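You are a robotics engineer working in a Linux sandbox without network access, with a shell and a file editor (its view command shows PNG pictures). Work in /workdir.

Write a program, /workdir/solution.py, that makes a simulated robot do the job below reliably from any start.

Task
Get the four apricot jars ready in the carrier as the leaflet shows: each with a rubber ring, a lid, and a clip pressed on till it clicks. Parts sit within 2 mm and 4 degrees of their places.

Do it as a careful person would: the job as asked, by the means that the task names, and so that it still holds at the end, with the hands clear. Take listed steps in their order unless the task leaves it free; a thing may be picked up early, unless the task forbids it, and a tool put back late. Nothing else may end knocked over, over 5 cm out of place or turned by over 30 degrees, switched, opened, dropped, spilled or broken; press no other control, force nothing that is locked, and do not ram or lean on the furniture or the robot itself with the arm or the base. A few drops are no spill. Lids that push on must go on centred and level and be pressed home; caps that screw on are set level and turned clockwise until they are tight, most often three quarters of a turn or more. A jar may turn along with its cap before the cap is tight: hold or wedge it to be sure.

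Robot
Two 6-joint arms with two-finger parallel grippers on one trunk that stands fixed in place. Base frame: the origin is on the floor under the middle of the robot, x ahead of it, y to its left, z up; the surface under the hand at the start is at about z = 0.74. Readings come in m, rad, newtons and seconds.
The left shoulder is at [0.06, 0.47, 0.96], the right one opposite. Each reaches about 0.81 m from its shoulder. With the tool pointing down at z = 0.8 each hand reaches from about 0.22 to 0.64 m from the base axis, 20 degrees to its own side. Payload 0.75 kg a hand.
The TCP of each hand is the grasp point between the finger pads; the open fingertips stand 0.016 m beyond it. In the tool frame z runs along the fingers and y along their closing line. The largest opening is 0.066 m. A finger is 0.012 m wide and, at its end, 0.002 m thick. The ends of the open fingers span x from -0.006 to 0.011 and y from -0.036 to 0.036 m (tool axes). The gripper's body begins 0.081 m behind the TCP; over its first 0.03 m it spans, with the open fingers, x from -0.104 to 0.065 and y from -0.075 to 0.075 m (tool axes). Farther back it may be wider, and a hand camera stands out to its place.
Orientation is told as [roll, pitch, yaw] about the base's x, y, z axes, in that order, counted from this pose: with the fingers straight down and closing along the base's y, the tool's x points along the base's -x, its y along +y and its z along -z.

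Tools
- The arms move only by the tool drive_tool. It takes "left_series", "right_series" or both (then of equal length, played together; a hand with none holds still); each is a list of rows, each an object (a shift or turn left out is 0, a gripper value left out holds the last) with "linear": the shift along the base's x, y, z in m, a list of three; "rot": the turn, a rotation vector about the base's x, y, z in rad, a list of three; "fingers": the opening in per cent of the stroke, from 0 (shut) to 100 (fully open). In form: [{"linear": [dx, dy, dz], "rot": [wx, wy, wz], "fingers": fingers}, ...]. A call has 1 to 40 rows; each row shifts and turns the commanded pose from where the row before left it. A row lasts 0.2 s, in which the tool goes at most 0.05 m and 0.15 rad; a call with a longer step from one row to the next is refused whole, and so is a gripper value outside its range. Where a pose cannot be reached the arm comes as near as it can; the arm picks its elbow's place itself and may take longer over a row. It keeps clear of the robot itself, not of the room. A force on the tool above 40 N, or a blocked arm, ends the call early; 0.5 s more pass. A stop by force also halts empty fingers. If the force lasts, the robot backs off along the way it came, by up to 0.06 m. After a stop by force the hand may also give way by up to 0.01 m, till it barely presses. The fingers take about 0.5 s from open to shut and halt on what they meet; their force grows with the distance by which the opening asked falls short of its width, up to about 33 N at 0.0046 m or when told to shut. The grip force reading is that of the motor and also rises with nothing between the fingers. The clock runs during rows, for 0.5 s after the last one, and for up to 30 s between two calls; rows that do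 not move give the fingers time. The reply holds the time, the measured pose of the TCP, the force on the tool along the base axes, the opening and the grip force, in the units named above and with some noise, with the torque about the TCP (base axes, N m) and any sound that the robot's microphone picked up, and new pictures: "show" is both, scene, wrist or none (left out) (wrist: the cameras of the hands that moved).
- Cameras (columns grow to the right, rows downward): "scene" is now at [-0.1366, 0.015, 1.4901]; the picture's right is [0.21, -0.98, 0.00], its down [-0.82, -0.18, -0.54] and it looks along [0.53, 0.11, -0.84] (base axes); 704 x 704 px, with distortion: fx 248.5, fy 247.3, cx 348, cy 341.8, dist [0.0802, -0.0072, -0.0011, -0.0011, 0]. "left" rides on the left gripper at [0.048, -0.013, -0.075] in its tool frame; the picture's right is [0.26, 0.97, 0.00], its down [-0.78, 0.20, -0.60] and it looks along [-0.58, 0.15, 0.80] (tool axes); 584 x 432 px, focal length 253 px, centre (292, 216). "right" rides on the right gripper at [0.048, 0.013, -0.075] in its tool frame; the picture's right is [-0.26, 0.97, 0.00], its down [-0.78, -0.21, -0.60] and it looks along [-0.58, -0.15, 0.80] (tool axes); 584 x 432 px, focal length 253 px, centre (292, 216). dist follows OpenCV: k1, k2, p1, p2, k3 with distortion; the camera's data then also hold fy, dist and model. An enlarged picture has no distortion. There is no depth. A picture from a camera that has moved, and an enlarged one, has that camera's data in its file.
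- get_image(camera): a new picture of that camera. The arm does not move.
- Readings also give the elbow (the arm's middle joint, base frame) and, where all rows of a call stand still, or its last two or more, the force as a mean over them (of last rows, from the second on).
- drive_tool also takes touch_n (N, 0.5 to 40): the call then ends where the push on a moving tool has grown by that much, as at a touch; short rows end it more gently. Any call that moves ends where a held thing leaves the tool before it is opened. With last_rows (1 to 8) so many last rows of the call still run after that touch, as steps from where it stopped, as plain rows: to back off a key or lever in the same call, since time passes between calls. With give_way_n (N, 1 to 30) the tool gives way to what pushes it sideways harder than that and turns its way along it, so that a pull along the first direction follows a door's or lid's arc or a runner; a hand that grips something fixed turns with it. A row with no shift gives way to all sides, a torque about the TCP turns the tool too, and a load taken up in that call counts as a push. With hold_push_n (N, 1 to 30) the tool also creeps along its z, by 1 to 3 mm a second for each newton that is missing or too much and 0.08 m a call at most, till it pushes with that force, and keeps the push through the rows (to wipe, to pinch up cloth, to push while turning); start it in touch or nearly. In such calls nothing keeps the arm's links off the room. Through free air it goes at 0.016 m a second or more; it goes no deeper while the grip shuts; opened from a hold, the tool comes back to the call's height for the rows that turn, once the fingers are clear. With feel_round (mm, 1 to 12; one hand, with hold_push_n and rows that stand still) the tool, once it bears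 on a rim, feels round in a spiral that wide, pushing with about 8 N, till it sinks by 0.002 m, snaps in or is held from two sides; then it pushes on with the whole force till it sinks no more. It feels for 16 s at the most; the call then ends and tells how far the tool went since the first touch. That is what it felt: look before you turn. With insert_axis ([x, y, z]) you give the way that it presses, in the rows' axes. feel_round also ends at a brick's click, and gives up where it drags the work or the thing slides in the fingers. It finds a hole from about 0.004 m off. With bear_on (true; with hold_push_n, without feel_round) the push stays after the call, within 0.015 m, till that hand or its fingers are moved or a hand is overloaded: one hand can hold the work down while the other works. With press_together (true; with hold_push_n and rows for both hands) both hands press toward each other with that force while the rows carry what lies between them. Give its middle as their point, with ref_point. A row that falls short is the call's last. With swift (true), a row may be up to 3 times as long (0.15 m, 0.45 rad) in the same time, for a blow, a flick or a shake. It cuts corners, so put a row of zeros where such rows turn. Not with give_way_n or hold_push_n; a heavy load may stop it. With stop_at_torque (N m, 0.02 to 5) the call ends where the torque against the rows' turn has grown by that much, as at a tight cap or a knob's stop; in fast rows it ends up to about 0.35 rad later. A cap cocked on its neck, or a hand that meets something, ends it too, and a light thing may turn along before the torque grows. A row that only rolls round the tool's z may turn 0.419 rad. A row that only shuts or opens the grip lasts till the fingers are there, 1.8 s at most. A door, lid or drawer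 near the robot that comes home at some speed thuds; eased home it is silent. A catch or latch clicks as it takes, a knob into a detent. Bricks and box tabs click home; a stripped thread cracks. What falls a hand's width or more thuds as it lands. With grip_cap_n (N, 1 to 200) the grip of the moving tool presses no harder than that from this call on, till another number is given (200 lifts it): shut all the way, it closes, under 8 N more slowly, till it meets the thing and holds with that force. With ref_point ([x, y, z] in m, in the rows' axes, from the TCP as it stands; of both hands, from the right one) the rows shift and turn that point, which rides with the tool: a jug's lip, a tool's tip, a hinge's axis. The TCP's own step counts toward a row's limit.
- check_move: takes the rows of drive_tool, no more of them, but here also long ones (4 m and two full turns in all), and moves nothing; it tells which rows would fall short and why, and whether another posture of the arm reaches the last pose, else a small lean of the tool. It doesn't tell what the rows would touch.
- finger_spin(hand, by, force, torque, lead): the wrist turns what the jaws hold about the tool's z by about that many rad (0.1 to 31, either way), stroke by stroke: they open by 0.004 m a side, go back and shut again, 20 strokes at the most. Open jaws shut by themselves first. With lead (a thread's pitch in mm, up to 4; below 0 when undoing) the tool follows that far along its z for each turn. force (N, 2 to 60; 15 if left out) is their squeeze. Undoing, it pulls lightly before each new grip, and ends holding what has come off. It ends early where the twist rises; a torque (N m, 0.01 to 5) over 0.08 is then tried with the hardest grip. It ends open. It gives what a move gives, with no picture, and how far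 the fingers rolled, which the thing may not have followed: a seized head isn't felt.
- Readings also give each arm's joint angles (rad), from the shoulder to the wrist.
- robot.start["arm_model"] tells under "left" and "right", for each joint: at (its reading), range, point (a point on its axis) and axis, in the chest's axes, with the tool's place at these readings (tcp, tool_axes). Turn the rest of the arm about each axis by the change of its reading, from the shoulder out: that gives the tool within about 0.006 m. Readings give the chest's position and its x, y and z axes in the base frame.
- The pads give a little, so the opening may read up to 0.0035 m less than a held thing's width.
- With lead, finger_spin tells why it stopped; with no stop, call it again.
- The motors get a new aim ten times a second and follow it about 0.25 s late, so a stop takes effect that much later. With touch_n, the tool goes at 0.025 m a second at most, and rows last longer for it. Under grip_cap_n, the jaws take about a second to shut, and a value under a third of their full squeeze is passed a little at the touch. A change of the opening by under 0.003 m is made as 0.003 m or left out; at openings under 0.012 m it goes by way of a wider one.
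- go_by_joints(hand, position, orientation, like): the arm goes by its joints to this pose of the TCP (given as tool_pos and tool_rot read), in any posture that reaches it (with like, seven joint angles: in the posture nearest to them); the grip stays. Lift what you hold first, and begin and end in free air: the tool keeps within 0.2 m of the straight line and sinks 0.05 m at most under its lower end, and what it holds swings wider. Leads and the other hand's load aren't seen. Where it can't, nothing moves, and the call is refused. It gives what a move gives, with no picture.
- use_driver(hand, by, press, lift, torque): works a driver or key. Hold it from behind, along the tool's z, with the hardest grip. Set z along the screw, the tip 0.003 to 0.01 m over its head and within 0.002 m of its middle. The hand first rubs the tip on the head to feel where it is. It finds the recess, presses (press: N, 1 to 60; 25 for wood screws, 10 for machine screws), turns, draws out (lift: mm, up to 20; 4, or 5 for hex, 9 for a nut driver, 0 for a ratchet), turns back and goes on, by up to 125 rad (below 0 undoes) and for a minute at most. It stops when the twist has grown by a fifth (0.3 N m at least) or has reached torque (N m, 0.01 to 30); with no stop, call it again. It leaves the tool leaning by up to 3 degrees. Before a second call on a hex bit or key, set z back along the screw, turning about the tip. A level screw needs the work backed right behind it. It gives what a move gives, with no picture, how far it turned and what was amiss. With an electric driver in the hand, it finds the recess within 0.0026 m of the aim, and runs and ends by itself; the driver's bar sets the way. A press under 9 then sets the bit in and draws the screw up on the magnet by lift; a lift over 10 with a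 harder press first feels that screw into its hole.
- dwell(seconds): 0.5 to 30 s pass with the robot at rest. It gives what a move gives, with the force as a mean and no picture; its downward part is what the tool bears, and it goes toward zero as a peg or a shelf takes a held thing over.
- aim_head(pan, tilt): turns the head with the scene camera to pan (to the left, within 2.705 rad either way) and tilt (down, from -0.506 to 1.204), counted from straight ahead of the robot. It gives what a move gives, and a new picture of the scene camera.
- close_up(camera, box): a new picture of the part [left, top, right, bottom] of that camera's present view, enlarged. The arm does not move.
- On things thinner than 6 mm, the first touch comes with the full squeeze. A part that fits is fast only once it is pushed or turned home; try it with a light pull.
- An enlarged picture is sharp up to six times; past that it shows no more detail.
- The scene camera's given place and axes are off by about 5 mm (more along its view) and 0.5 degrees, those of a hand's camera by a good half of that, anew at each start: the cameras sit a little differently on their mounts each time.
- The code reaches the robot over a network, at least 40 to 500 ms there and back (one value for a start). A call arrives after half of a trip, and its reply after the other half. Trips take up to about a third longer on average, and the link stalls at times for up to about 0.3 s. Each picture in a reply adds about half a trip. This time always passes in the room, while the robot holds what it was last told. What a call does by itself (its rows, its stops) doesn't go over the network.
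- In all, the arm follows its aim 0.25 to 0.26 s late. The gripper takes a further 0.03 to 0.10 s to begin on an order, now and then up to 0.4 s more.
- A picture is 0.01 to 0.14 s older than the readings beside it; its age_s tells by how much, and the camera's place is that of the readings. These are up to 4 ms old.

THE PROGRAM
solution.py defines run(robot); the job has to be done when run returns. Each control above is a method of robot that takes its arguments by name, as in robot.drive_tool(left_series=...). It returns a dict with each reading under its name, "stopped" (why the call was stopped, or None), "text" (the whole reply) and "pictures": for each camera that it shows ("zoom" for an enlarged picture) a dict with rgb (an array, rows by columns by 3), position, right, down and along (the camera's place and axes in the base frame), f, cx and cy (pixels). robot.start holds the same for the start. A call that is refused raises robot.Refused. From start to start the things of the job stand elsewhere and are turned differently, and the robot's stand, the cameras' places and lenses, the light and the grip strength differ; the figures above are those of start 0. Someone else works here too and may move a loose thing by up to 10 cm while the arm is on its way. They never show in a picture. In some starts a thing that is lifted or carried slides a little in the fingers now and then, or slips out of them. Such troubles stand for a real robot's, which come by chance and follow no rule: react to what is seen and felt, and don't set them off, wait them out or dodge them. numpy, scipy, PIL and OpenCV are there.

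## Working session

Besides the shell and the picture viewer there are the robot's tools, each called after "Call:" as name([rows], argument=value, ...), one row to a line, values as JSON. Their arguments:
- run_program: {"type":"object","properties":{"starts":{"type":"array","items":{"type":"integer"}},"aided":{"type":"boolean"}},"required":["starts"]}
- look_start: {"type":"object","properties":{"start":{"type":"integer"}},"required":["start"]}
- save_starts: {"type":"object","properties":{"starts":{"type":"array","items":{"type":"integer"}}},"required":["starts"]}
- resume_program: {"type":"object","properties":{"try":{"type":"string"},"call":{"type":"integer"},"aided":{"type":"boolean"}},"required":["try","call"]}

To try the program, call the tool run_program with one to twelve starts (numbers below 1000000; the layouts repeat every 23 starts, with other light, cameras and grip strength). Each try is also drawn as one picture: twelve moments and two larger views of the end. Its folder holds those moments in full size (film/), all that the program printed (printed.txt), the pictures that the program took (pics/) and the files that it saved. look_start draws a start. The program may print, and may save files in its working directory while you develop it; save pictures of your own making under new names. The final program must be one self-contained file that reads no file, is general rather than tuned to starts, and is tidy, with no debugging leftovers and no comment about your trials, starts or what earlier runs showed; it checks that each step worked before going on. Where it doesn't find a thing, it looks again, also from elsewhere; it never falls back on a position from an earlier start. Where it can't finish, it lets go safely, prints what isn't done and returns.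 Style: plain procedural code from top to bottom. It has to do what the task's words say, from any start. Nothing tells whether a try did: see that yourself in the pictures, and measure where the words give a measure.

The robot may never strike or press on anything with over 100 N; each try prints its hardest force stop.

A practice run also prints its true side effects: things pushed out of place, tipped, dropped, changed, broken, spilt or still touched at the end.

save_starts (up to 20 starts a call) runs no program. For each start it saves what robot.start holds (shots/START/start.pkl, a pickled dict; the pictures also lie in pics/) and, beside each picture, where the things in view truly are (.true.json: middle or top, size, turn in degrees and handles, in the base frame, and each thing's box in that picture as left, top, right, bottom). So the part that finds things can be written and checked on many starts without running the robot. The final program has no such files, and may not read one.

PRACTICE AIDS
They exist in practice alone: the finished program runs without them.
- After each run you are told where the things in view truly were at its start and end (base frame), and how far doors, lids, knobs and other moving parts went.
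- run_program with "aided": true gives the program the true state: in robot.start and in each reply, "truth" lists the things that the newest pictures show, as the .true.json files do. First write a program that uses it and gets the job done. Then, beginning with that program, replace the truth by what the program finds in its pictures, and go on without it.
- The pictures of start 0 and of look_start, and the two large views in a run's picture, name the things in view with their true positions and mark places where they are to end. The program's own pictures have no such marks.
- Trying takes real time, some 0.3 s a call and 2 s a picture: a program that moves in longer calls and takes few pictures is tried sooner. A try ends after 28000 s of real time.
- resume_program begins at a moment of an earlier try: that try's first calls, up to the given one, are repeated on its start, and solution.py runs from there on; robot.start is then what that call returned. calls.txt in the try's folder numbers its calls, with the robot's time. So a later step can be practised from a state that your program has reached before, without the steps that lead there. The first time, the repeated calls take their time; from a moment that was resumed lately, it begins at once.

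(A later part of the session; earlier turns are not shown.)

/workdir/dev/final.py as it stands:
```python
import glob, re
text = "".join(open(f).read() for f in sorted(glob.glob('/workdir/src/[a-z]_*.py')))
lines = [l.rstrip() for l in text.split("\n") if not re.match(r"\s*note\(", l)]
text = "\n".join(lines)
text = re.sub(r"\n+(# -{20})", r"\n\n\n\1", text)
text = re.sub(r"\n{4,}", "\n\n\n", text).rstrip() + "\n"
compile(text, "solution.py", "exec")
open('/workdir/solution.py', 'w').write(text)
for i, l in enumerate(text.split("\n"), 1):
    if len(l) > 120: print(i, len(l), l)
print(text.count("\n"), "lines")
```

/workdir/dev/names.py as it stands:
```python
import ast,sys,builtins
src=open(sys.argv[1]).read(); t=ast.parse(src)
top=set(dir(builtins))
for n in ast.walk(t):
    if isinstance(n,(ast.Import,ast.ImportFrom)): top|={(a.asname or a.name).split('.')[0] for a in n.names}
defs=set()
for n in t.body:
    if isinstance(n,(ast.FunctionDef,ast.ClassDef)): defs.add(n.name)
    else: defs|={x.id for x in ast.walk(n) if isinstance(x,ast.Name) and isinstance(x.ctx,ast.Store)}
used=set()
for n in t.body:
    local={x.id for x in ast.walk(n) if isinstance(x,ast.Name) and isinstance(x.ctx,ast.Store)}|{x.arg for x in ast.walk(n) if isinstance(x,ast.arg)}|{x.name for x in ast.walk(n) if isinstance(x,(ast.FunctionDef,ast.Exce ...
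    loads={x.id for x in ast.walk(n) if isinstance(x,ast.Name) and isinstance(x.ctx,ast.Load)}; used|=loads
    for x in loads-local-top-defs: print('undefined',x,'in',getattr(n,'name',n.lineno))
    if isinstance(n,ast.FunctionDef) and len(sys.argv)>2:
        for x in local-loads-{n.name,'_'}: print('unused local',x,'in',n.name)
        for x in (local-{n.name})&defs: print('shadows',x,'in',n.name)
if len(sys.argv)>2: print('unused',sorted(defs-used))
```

Call:
run_program(starts=[116,120,127,128,129,130,131,132,133,135,136,137], aided=true)

```text
start 116: the program ran to its end; ended at 2101 s after 1021 calls; force stops 0; side effects: none; picture: runs/053_start116/film.png
truly, at the start (base frame, m): jar carrier middle [0.54, -0.025, 0.764], turned -90.0 degrees; apricot jar middle [0.768, 0.247, 0.768], turned -98.0 degrees; rubber ring middle [0.645, -0.19, 0.761], turned -90.0 degrees; tin lid middle [0.656, -0.366, 0.754], turned 5.0 degrees; apricot jar middle [0.546, 0.191, 0.798], turned -89.0 degrees; rubber ring middle [0.645, -0.265, 0.761], turned -90.0 degrees; tin lid middle [0.573, -0.355, 0.754], turned -90.0 degrees; apricot jar middle [0.653, 0.353, 0.798], turned -47.0 degrees; rubber ring middle [0.573, -0.19, 0.761], turned -90.0 degrees; tin lid middle [0.478, -0.388, 0.754], turned 75.0 degrees; apricot jar middle [0.522, 0.285, 0.798], turned -136.0 degrees; rubber ring middle [0.573, -0.265, 0.761], turned -90.0 degrees; tin lid middle [0.477, -0.241, 0.754], turned -12.0 degrees; spring clip middle [0.455, 0.135, 0.767], turned -90.0 degrees; spring clip middle [0.405, 0.31, 0.746], turned -84.0 degrees; spring clip middle [0.455, 0.285, 0.767], turned -90.0 degrees
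truly, at the end (base frame, m): jar carrier middle [0.54, -0.025, 0.764], turned -90.0 degrees; apricot jar middle [0.495, 0.021, 0.806], turned -78.0 degrees; rubber ring middle [0.495, 0.021, 0.847], turned -103.0 degrees; tin lid middle [0.586, -0.071, 0.854], turned 69.0 degrees; apricot jar middle [0.586, -0.07, 0.806], turned 32.0 degrees; rubber ring middle [0.496, -0.07, 0.847], turned 16.0 degrees; tin lid middle [0.586, 0.019, 0.854], turned 1.0 degrees; apricot jar middle [0.496, -0.071, 0.806], turned -155.0 degrees; rubber ring middle [0.586, 0.02, 0.847], turned -131.0 degrees; tin lid middle [0.495, 0.021, 0.854], turned -149.0 degrees; apricot jar middle [0.586, 0.02, 0.806], turned -46.0 degrees; rubber ring middle [0.586, -0.07, 0.847], turned 179.0 degrees; tin lid middle [0.496, -0.07, 0.854], turned -98.0 degrees; spring clip middle [0.586, 0.02, 0.854], turned -90.0 degrees; spring clip middle [0.586, -0.07, 0.854], turned 90.0 degrees; spring clip middle [0.496, -0.071, 0.854], turned 90.0 degrees
LEFT: [] mends 10 tries 23
calls 1021 pictures 223 real 2689 s cpu 157 s rss 256 MB

start 120: the program ran to its end; ended at 2189 s after 990 calls; force stops 0; side effects: none; picture: runs/053_start120/film.png
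truly, at the start (base frame, m): jar carrier middle [0.54, 0.025, 0.764], turned -90.0 degrees; apricot jar middle [0.676, 0.302, 0.798], turned 141.0 degrees; rubber ring middle [0.645, -0.14, 0.761], turned -90.0 degrees; tin lid middle [0.668, -0.293, 0.754], turned -115.0 degrees; apricot jar middle [0.559, 0.319, 0.798], turned 167.0 degrees; rubber ring middle [0.645, -0.215, 0.761], turned -90.0 degrees; tin lid middle [0.573, -0.305, 0.754], turned -90.0 degrees; apricot jar middle [0.525, 0.225, 0.798], turned -90.0 degrees; rubber ring middle [0.573, -0.14, 0.761], turned -90.0 degrees; tin lid middle [0.497, -0.305, 0.754], turned -90.0 degrees; apricot jar middle [0.639, 0.486, 0.769], turned 177.0 degrees; rubber ring middle [0.573, -0.215, 0.761], turned -90.0 degrees; tin lid middle [0.419, -0.207, 0.753], turned 116.0 degrees; spring clip middle [0.454, 0.234, 0.755], turned 32.0 degrees; spring clip middle [0.305, 0.216, 0.746], turned -168.0 degrees; spring clip middle [0.474, 0.346, 0.755], turned 99.0 degrees
truly, at the end (base frame, m): jar carrier middle [0.54, 0.025, 0.764], turned -90.0 degrees; apricot jar middle [0.495, -0.021, 0.806], turned 94.0 degrees; tin lid middle [0.495, 0.07, 0.854], turned -33.0 degrees; apricot jar middle [0.585, -0.02, 0.806], turned 93.0 degrees; tin lid middle [0.585, 0.07, 0.854], turned 133.0 degrees; apricot jar middle [0.585, 0.07, 0.806], turned 0.0 degrees; tin lid middle [0.495, -0.021, 0.854], turned 33.0 degrees; apricot jar middle [0.496, 0.069, 0.806], turned 81.0 degrees; tin lid middle [0.585, -0.021, 0.854], turned -34.0 degrees; spring clip middle [0.585, 0.07, 0.854], turned 90.0 degrees; spring clip middle [0.495, -0.021, 0.854], turned 90.0 degrees; spring clip middle [0.496, 0.069, 0.854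], turned 90.0 degrees; spring clip middle [0.585, -0.02, 0.854], turned -90.0 degrees
LEFT: [] mends 11 tries 21
calls 990 pictures 217 real 2842 s cpu 134 s rss 273 MB

start 127: the program ran to its end; ended at 1918 s after 940 calls; force stops 0; side effects: none; picture: runs/053_start127/film.png
truly, at the start (base frame, m): jar carrier middle [0.54, 0.075, 0.764], turned -90.0 degrees; apricot jar middle [0.666, 0.343, 0.798], turned 99.0 degrees; rubber ring middle [0.645, -0.09, 0.761], turned -90.0 degrees; tin lid middle [0.645, -0.255, 0.754], turned -90.0 degrees; apricot jar middle [0.62, 0.431, 0.798], turned -123.0 degrees; rubber ring middle [0.645, -0.165, 0.761], turned -90.0 degrees; tin lid middle [0.573, -0.255, 0.754], turned -90.0 degrees; apricot jar middle [0.525, 0.275, 0.798], turned -90.0 degrees; rubber ring middle [0.573, -0.09, 0.761], turned -90.0 degrees; tin lid middle [0.497, -0.255, 0.754], turned -90.0 degrees; apricot jar middle [0.525, 0.365, 0.798], turned -90.0 degrees; rubber ring middle [0.573, -0.165, 0.761], turned -90.0 degrees; tin lid middle [0.497, -0.175, 0.754], turned -90.0 degrees; spring clip middle [0.552, 0.459, 0.754], turned -86.0 degrees; spring clip middle [0.4, 0.343, 0.751], turned -67.0 degrees; spring clip middle [0.492, 0.442, 0.755], turned 35.0 degrees
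truly, at the end (base frame, m): jar carrier middle [0.54, 0.075, 0.764], turned -90.0 degrees; apricot jar middle [0.495, 0.121, 0.806], turned 99.0 degrees; tin lid middle [0.496, 0.12, 0.854], turned -31.0 degrees; apricot jar middle [0.586, 0.029, 0.806], turned -138.0 degrees; tin lid middle [0.586, 0.121, 0.854], turned -29.0 degrees; apricot jar middle [0.495, 0.03, 0.806], turned -179.0 degrees; tin lid middle [0.495, 0.03, 0.854], turned 165.0 degrees; apricot jar middle [0.586, 0.12, 0.806], turned 38.0 degrees; tin lid middle [0.586, 0.029, 0.854], turned 0.0 degrees; spring clip middle [0.586, 0.12, 0.854], turned 90.0 degrees; spring clip middle [0.586, 0.029, 0.854], turned 90.0 degrees; spring clip middle [0.495, 0.121, 0.854], turned 90.0 degrees; spring clip middle [0.495, 0.03, 0.854], turned 90.0 degrees
LEFT: [] mends 11 tries 20
calls 940 pictures 209 real 2520 s cpu 125 s rss 267 MB

start 128: the program ran to its end; ended at 1692 s after 872 calls; force stops 0; side effects: none; picture: runs/053_start128/film.png
truly, at the start (base frame, m): jar carrier middle [0.54, 0.025, 0.764], turned -90.0 degrees; apricot jar middle [0.769, 0.279, 0.769], turned -83.0 degrees; rubber ring middle [0.645, -0.14, 0.761], turned -90.0 degrees; tin lid middle [0.667, -0.32, 0.754], turned -62.0 degrees; apricot jar middle [0.566, 0.39, 0.798], turned 99.0 degrees; rubber ring middle [0.645, -0.215, 0.761], turned -90.0 degrees; tin lid middle [0.573, -0.305, 0.754], turned -90.0 degrees; apricot jar middle [0.6, 0.227, 0.798], turned 9.0 degrees; rubber ring middle [0.573, -0.14, 0.761], turned -90.0 degrees; tin lid middle [0.474, -0.312, 0.754], turned 129.0 degrees; apricot jar middle [0.525, 0.315, 0.798], turned -90.0 degrees; rubber ring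 middle [0.573, -0.215, 0.761], turned -90.0 degrees; tin lid middle [0.463, -0.199, 0.754], turned -83.0 degrees; spring clip middle [0.455, 0.185, 0.767], turned -90.0 degrees; spring clip middle [0.475, 0.372, 0.755], turned -19.0 degrees; spring clip middle [0.404, 0.348, 0.746], turned -98.0 degrees
truly, at the end (base frame, m): jar carrier middle [0.54, 0.025, 0.764], turned -90.0 degrees; apricot jar middle [0.496, 0.07, 0.806], turned -80.0 degrees; tin lid middle [0.496, 0.071, 0.854], turned -2.0 degrees; apricot jar middle [0.585, -0.019, 0.806], turned 86.0 degrees; tin lid middle [0.585, 0.07, 0.854], turned 46.0 degrees; apricot jar middle [0.495, -0.02, 0.806], turned -35.0 degrees; tin lid middle [0.585, -0.019, 0.854], turned 54.0 degrees; apricot jar middle [0.585, 0.07, 0.806], turned -49.0 degrees; tin lid middle [0.495, -0.019, 0.854], turned -127.0 degrees; spring clip middle [0.585, 0.07, 0.854], turned -90.0 degrees; spring clip middle [0.585, -0.019, 0.854], turned 90.0 degrees; spring clip middle [0.496, 0.07, 0.854], turned 90.0 degrees; spring clip middle [0.495, -0.02, 0.854], turned 90.0 degrees
LEFT: [] mends 7 tries 24
calls 872 pictures 215 real 2206 s cpu 148 s rss 262 MB

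start 129: the program ran to its end; ended at 1860 s after 890 calls; force stops 0; side effects: none; picture: runs/053_start129/film.png
truly, at the start (base frame, m): jar carrier middle [0.54, -0.025, 0.764], turned -90.0 degrees; apricot jar middle [0.607, 0.248, 0.798], turned 149.0 degrees; rubber ring middle [0.645, -0.19, 0.761], turned -90.0 degrees; tin lid middle [0.645, -0.355, 0.754], turned -90.0 degrees; apricot jar middle [0.614, 0.344, 0.798], turned -61.0 degrees; rubber ring middle [0.645, -0.265, 0.761], turned -90.0 degrees; tin lid middle [0.545, -0.362, 0.754], turned 106.0 degrees; apricot jar middle [0.525, 0.175, 0.798], turned -90.0 degrees; rubber ring middle [0.573, -0.19, 0.761], turned -90.0 degrees; tin lid middle [0.416, -0.299, 0.752], turned -82.0 degrees; apricot jar middle [0.525, 0.265, 0.798], turned -90.0 degrees; rubber ring middle [0.573, -0.265, 0.761], turned -90.0 degrees; tin lid middle [0.497, -0.275, 0.754], turned -90.0 degrees; spring clip middle [0.455, 0.135, 0.767], turned -90.0 degrees; spring clip middle [0.483, 0.338, 0.755], turned -147.0 degrees; spring clip middle [0.414, 0.301, 0.752], turned -87.0 degrees
truly, at the end (base frame, m): jar carrier middle [0.54, -0.025, 0.764], turned -90.0 degrees; apricot jar middle [0.495, 0.02, 0.806], turned -155.0 degrees; tin lid middle [0.584, 0.02, 0.854], turned -16.0 degrees; apricot jar middle [0.584, 0.02, 0.806], turned -16.0 degrees; tin lid middle [0.495, -0.069, 0.854], turned 19.0 degrees; apricot jar middle [0.584, -0.069, 0.806], turned 60.0 degrees; tin lid middle [0.584, -0.07, 0.854], turned 99.0 degrees; apricot jar middle [0.495, -0.069, 0.806], turned 179.0 degrees; tin lid middle [0.495, 0.02, 0.854], turned -27.0 degrees; spring clip middle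 [0.584, 0.02, 0.854], turned -90.0 degrees; spring clip middle [0.495, -0.069, 0.854], turned 90.0 degrees; spring clip middle [0.495, 0.02, 0.854], turned 90.0 degrees; spring clip middle [0.584, -0.069, 0.854], turned 91.0 degrees
LEFT: [] mends 8 tries 22
calls 890 pictures 208 real 2385 s cpu 140 s rss 260 MB

start 130: the program ran to its end; ended at 1826 s after 946 calls; force stops 0; side effects: none; picture: runs/053_start130/film.png
truly, at the start (base frame, m): jar carrier middle [0.54, -0.025, 0.764], turned -90.0 degrees; apricot jar middle [0.615, 0.175, 0.798], turned -90.0 degrees; rubber ring middle [0.645, -0.19, 0.761], turned -90.0 degrees; tin lid middle [0.645, -0.355, 0.754], turned -90.0 degrees; apricot jar middle [0.629, 0.256, 0.798], turned 174.0 degrees; rubber ring middle [0.645, -0.265, 0.761], turned -90.0 degrees; tin lid middle [0.573, -0.355, 0.754], turned -90.0 degrees; apricot jar middle [0.525, 0.175, 0.798], turned -90.0 degrees; rubber ring middle [0.573, -0.19, 0.761], turned -90.0 degrees; tin lid middle [0.497, -0.355, 0.754], turned -90.0 degrees; apricot jar middle [0.572, 0.346, 0.798], turned 166.0 degrees; rubber ring middle [0.573, -0.265, 0.761], turned -90.0 degrees; tin lid middle [0.443, -0.259, 0.754], turned 89.0 degrees; spring clip middle [0.54, 0.228, 0.755], turned -172.0 degrees; spring clip middle [0.421, 0.36, 0.754], turned 129.0 degrees; spring clip middle [0.312, 0.12, 0.746], turned -122.0 degrees
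truly, at the end (base frame, m): jar carrier middle [0.54, -0.025, 0.764], turned -90.0 degrees; apricot jar middle [0.495, 0.02, 0.806], turned -75.0 degrees; tin lid middle [0.584, -0.07, 0.854], turned -22.0 degrees; apricot jar middle [0.494, -0.07, 0.806], turned 176.0 degrees; tin lid middle [0.494, -0.07, 0.854], turned -62.0 degrees; apricot jar middle [0.584, -0.069, 0.806], turned -165.0 degrees; tin lid middle [0.584, 0.021, 0.854], turned -136.0 degrees; apricot jar middle [0.584, 0.021, 0.806], turned -119.0 degrees; tin lid middle [0.494, 0.019, 0.854], turned 13.0 degrees; spring clip middle [0.584, 0.021, 0.854], turned 89.0 degrees; spring clip middle [0.495, 0.02, 0.854], turned 90.0 degrees; spring clip middle [0.494, -0.07, 0.854], turned 90.0 degrees; spring clip middle [0.584, -0.069, 0.854], turned 90.0 degrees
LEFT: [] mends 10 tries 20
calls 946 pictures 203 real 2332 s cpu 132 s rss 266 MB

start 131: the program ran to its end; ended at 2109 s after 1000 calls; force stops 0; side effects: none; picture: runs/053_start131/film.png
truly, at the start (base frame, m): jar carrier middle [0.54, -0.025, 0.764], turned -90.0 degrees; apricot jar middle [0.664, 0.269, 0.798], turned -54.0 degrees; rubber ring middle [0.645, -0.19, 0.761], turned -90.0 degrees; tin lid middle [0.645, -0.355, 0.754], turned -90.0 degrees; apricot jar middle [0.519, 0.44, 0.769], turned -7.0 degrees; rubber ring middle [0.645, -0.265, 0.761], turned -90.0 degrees; tin lid middle [0.573, -0.355, 0.754], turned -90.0 degrees; apricot jar middle [0.525, 0.175, 0.798], turned -90.0 degrees; rubber ring middle [0.573, -0.19, 0.761], turned -90.0 degrees; tin lid middle [0.497, -0.355, 0.754], turned -90.0 degrees; apricot jar middle [0.524, 0.278, 0.798], turned -86.0 degrees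; rubber ring middle [0.573, -0.265, 0.761], turned -90.0 degrees; tin lid middle [0.497, -0.275, 0.754], turned -90.0 degrees; spring clip middle [0.457, 0.16, 0.755], turned 140.0 degrees; spring clip middle [0.376, 0.279, 0.746], turned -83.0 degrees; spring clip middle [0.433, 0.274, 0.755], turned -60.0 degrees
truly, at the end (base frame, m): jar carrier middle [0.54, -0.025, 0.764], turned -90.0 degrees; apricot jar middle [0.496, 0.02, 0.806], turned 6.0 degrees; tin lid middle [0.585, -0.07, 0.854], turned -44.0 degrees; apricot jar middle [0.495, -0.071, 0.806], turned -138.0 degrees; tin lid middle [0.584, 0.02, 0.854], turned 14.0 degrees; apricot jar middle [0.585, -0.07, 0.806], turned -135.0 degrees; tin lid middle [0.496, 0.021, 0.854], turned -119.0 degrees; apricot jar middle [0.584, 0.02, 0.806], turned -11.0 degrees; tin lid middle [0.495, -0.071, 0.854], turned -163.0 degrees; spring clip middle [0.496, 0.02, 0.854], turned 90.0 degrees; spring clip middle [0.584, 0.02, 0.854], turned 89.0 degrees; spring clip middle [0.495, -0.071, 0.854], turned 91.0 degrees; spring clip middle [0.585, -0.07, 0.854], turned 90.0 degrees
LEFT: [] mends 15 tries 20
calls 1000 pictures 224 real 2694 s cpu 137 s rss 258 MB

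start 132: the program ran to its end; ended at 1784 s after 871 calls; force stops 0; side effects: none; picture: runs/053_start132/film.png
truly, at the start (base frame, m): jar carrier middle [0.54, 0.025, 0.764], turned -90.0 degrees; apricot jar middle [0.613, 0.315, 0.798], turned 99.0 degrees; rubber ring middle [0.645, -0.14, 0.761], turned -90.0 degrees; tin lid middle [0.59, -0.312, 0.754], turned -48.0 degrees; apricot jar middle [0.771, 0.341, 0.768], turned -85.0 degrees; rubber ring middle [0.645, -0.215, 0.761], turned -90.0 degrees; tin lid middle [0.411, -0.24, 0.751], turned 34.0 degrees; apricot jar middle [0.506, 0.487, 0.768], turned 177.0 degrees; rubber ring middle [0.573, -0.14, 0.761], turned -90.0 degrees; tin lid middle [0.497, -0.305, 0.754], turned -90.0 degrees; apricot jar middle [0.582, 0.234, 0.798], turned 172.0 degrees; rubber ring middle [0.573, -0.215, 0.761], turned -90.0 degrees; tin lid middle [0.697, -0.29, 0.752], turned 74.0 degrees; spring clip middle [0.496, 0.226, 0.755], turned -165.0 degrees; spring clip middle [0.41, 0.399, 0.752], turned 70.0 degrees; spring clip middle [0.401, 0.314, 0.755], turned -101.0 degrees
truly, at the end (base frame, m): jar carrier middle [0.54, 0.025, 0.764], turned -90.0 degrees; apricot jar middle [0.586, 0.07, 0.806], turned 39.0 degrees; tin lid middle [0.495, 0.07, 0.854], turned 72.0 degrees; apricot jar middle [0.495, 0.07, 0.806], turned 75.0 degrees; tin lid middle [0.584, -0.021, 0.854], turned -84.0 degrees; apricot jar middle [0.496, -0.021, 0.806], turned 131.0 degrees; rubber ring middle [0.496, -0.021, 0.847], turned -32.0 degrees; tin lid middle [0.496, -0.021, 0.854], turned -180.0 degrees; apricot jar middle [0.585, -0.021, 0.806], turned -159.0 degrees; rubber ring middle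 [0.585, -0.02, 0.847], turned -110.0 degrees; tin lid middle [0.586, 0.07, 0.854], turned 132.0 degrees; spring clip middle [0.496, -0.021, 0.854], turned 90.0 degrees; spring clip middle [0.586, 0.07, 0.854], turned 90.0 degrees; spring clip middle [0.495, 0.07, 0.854], turned -90.0 degrees; spring clip middle [0.585, -0.021, 0.854], turned -90.0 degrees
LEFT: [] mends 6 tries 23
calls 871 pictures 208 real 2336 s cpu 168 s rss 269 MB

start 133: the program ran to its end; ended at 1785 s after 887 calls; force stops 0; side effects: none; picture: runs/053_start133/film.png
truly, at the start (base frame, m): jar carrier middle [0.54, -0.025, 0.764], turned -90.0 degrees; apricot jar middle [0.62, 0.184, 0.798], turned -7.0 degrees; rubber ring middle [0.645, -0.19, 0.761], turned -90.0 degrees; tin lid middle [0.652, -0.371, 0.754], turned 166.0 degrees; apricot jar middle [0.615, 0.265, 0.798], turned -90.0 degrees; rubber ring middle [0.645, -0.265, 0.761], turned -90.0 degrees; tin lid middle [0.573, -0.355, 0.754], turned -90.0 degrees; apricot jar middle [0.532, 0.207, 0.798], turned -85.0 degrees; rubber ring middle [0.573, -0.19, 0.761], turned -90.0 degrees; tin lid middle [0.497, -0.355, 0.754], turned -90.0 degrees; apricot jar middle [0.595, 0.344, 0.798], turned -165.0 degrees; rubber ring middle [0.573, -0.265, 0.761], turned -90.0 degrees; tin lid middle [0.474, -0.284, 0.754], turned -103.0 degrees; spring clip middle [0.455, 0.135, 0.767], turned -90.0 degrees; spring clip middle [0.471, 0.218, 0.755], turned 94.0 degrees; spring clip middle [0.414, 0.334, 0.753], turned 45.0 degrees
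truly, at the end (base frame, m): jar carrier middle [0.54, -0.025, 0.764], turned -90.0 degrees; apricot jar middle [0.495, 0.021, 0.806], turned -8.0 degrees; tin lid middle [0.585, 0.021, 0.854], turned -102.0 degrees; apricot jar middle [0.585, 0.02, 0.806], turned -35.0 degrees; tin lid middle [0.584, -0.071, 0.854], turned -163.0 degrees; apricot jar middle [0.495, -0.069, 0.806], turned 155.0 degrees; tin lid middle [0.495, -0.07, 0.854], turned -15.0 degrees; apricot jar middle [0.585, -0.07, 0.806], turned 91.0 degrees; tin lid middle [0.495, 0.02, 0.854], turned -59.0 degrees; spring clip middle [0.585, 0.02, 0.854], turned -90.0 degrees; spring clip middle [0.495, 0.021, 0.854], turned 90.0 degrees; spring clip middle [0.495, -0.069, 0.854], turned 90.0 degrees; spring clip middle [0.585, -0.07, 0.854], turned 91.0 degrees
LEFT: [] mends 10 tries 20
calls 887 pictures 205 real 2372 s cpu 136 s rss 260 MB

start 135: the program ran to its end; ended at 1769 s after 886 calls; force stops 0; side effects: none; picture: runs/053_start135/film.png
truly, at the start (base frame, m): jar carrier middle [0.54, -0.075, 0.764], turned -90.0 degrees; apricot jar middle [0.615, 0.125, 0.798], turned -90.0 degrees; rubber ring middle [0.645, -0.24, 0.761], turned -90.0 degrees; tin lid middle [0.693, -0.405, 0.752], turned -96.0 degrees; apricot jar middle [0.604, 0.269, 0.798], turned -133.0 degrees; rubber ring middle [0.645, -0.315, 0.761], turned -90.0 degrees; tin lid middle [0.61, -0.388, 0.754], turned -174.0 degrees; apricot jar middle [0.525, 0.125, 0.798], turned -90.0 degrees; rubber ring middle [0.573, -0.24, 0.761], turned -90.0 degrees; tin lid middle [0.497, -0.405, 0.754], turned -90.0 degrees; apricot jar middle [0.514, 0.295, 0.798], turned -7.0 degrees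; rubber ring middle [0.573, -0.315, 0.761], turned -90.0 degrees; tin lid middle [0.429, -0.292, 0.754], turned -176.0 degrees; spring clip middle [0.45, 0.066, 0.755], turned -54.0 degrees; spring clip middle [0.399, 0.221, 0.746], turned -89.0 degrees; spring clip middle [0.491, 0.212, 0.755], turned 41.0 degrees
truly, at the end (base frame, m): jar carrier middle [0.54, -0.075, 0.764], turned -90.0 degrees; apricot jar middle [0.495, -0.031, 0.806], turned -120.0 degrees; tin lid middle [0.585, -0.03, 0.854], turned -35.0 degrees; apricot jar middle [0.586, -0.03, 0.806], turned 79.0 degrees; tin lid middle [0.495, -0.03, 0.854], turned -69.0 degrees; apricot jar middle [0.495, -0.119, 0.806], turned 30.0 degrees; tin lid middle [0.495, -0.12, 0.854], turned 150.0 degrees; apricot jar middle [0.585, -0.12, 0.806], turned 174.0 degrees; tin lid middle [0.584, -0.121, 0.854], turned 8.0 degrees; spring clip middle [0.495, -0.119, 0.854], turned 89.0 degrees; spring clip middle [0.586, -0.03, 0.854], turned 90.0 degrees; spring clip middle [0.495, -0.031, 0.854], turned 90.0 degrees; spring clip middle [0.585, -0.12, 0.854], turned -89.0 degrees
LEFT: [] mends 6 tries 22
calls 886 pictures 199 real 2310 s cpu 152 s rss 258 MB

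start 136: the program ran to its end; ended at 2271 s after 991 calls; force stops 0; side effects: none; picture: runs/053_start136/film.png
truly, at the start (base frame, m): jar carrier middle [0.54, -0.075, 0.764], turned -90.0 degrees; apricot jar middle [0.504, 0.378, 0.769], turned 5.0 degrees; rubber ring middle [0.645, -0.24, 0.761], turned -90.0 degrees; tin lid middle [0.676, -0.402, 0.754], turned -30.0 degrees; apricot jar middle [0.653, 0.203, 0.798], turned 168.0 degrees; rubber ring middle [0.645, -0.315, 0.761], turned -90.0 degrees; tin lid middle [0.559, -0.431, 0.754], turned 93.0 degrees; apricot jar middle [0.509, 0.13, 0.798], turned -107.0 degrees; rubber ring middle [0.573, -0.24, 0.761], turned -90.0 degrees; tin lid middle [0.495, -0.352, 0.754], turned -113.0 degrees; apricot jar middle [0.525, 0.215, 0.798], turned -90.0 degrees; rubber ring middle [0.573, -0.315, 0.761], turned -90.0 degrees; tin lid middle [0.409, -0.343, 0.751], turned 33.0 degrees; spring clip middle [0.586, 0.184, 0.755], turned -105.0 degrees; spring clip middle [0.408, 0.202, 0.746], turned -86.0 degrees; spring clip middle [0.455, 0.235, 0.767], turned -90.0 degrees
truly, at the end (base frame, m): jar carrier middle [0.54, -0.075, 0.764], turned -90.0 degrees; apricot jar middle [0.494, -0.03, 0.806], turned 95.0 degrees; tin lid middle [0.493, -0.12, 0.854], turned -45.0 degrees; apricot jar middle [0.494, -0.121, 0.806], turned 32.0 degrees; tin lid middle [0.584, -0.12, 0.854], turned -9.0 degrees; apricot jar middle [0.584, -0.03, 0.806], turned -77.0 degrees; tin lid middle [0.495, -0.031, 0.854], turned -127.0 degrees; apricot jar middle [0.584, -0.12, 0.806], turned 31.0 degrees; tin lid middle [0.584, -0.03, 0.854], turned -86.0 degrees; spring clip middle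 [0.584, -0.03, 0.854], turned 90.0 degrees; spring clip middle [0.494, -0.121, 0.854], turned 90.0 degrees; spring clip middle [0.494, -0.03, 0.854], turned -90.0 degrees; spring clip middle [0.584, -0.12, 0.854], turned 91.0 degrees
LEFT: [] mends 8 tries 23
calls 991 pictures 216 real 2890 s cpu 174 s rss 258 MB

start 137: the program ran to its end; ended at 1551 s after 782 calls; force stops 0; side effects: none; picture: runs/053_start137/film.png
truly, at the start (base frame, m): jar carrier middle [0.54, 0.075, 0.764], turned -90.0 degrees; apricot jar middle [0.511, 0.4, 0.798], turned -83.0 degrees; rubber ring middle [0.645, -0.09, 0.761], turned -90.0 degrees; tin lid middle [0.645, -0.255, 0.754], turned -90.0 degrees; apricot jar middle [0.615, 0.365, 0.798], turned -90.0 degrees; rubber ring middle [0.645, -0.165, 0.761], turned -90.0 degrees; tin lid middle [0.573, -0.255, 0.754], turned -90.0 degrees; apricot jar middle [0.585, 0.28, 0.798], turned -144.0 degrees; rubber ring middle [0.573, -0.09, 0.761], turned -90.0 degrees; tin lid middle [0.497, -0.255, 0.754], turned -90.0 degrees; apricot jar middle [0.627, 0.53, 0.769], turned 6.0 degrees; rubber ring middle [0.573, -0.165, 0.761], turned -90.0 degrees; tin lid middle [0.434, -0.173, 0.754], turned -165.0 degrees; spring clip middle [0.413, 0.262, 0.752], turned 107.0 degrees; spring clip middle [0.508, 0.294, 0.755], turned 71.0 degrees; spring clip middle [0.397, 0.355, 0.746], turned -113.0 degrees
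truly, at the end (base frame, m): jar carrier middle [0.54, 0.075, 0.764], turned -90.0 degrees; apricot jar middle [0.586, 0.03, 0.806], turned 18.0 degrees; rubber ring middle [0.496, 0.12, 0.847], turned -45.0 degrees; tin lid middle [0.496, 0.029, 0.854], turned 11.0 degrees; apricot jar middle [0.496, 0.03, 0.806], turned -46.0 degrees; rubber ring middle [0.496, 0.03, 0.847], turned -92.0 degrees; tin lid middle [0.585, 0.03, 0.854], turned 0.0 degrees; apricot jar middle [0.585, 0.12, 0.806], turned 170.0 degrees; rubber ring middle [0.585, 0.12, 0.847], turned 149.0 degrees; tin lid middle [0.585, 0.12, 0.854], turned -135.0 degrees; apricot jar middle [0.496, 0.121, 0.806], turned -128.0 degrees; tin lid middle [0.496, 0.121, 0.854], turned -57.0 degrees; spring clip middle [0.586, 0.03, 0.854], turned 90.0 degrees; spring clip middle [0.585, 0.12, 0.854], turned 90.0 degrees; spring clip middle [0.496, 0.121, 0.854], turned 90.0 degrees; spring clip middle [0.496, 0.03, 0.854], turned -91.0 degrees
LEFT: [] mends 3 tries 23
calls 782 pictures 194 real 1958 s cpu 130 s rss 275 MB
```

```bash
cd /workdir && python3 dev/final.py && python3 dev/names.py solution.py x | grep -v shadows; wc solution.py; cp solution.py final_v3.py; grep -h Setback runs/053_*/printed.txt | head -30
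```

```text
2273 lines
unused local eye in carrier_shape
unused local eye in leaflet_shape
unused local None in press_home
unused ['run']
  2273  14334 109973 solution.py
```

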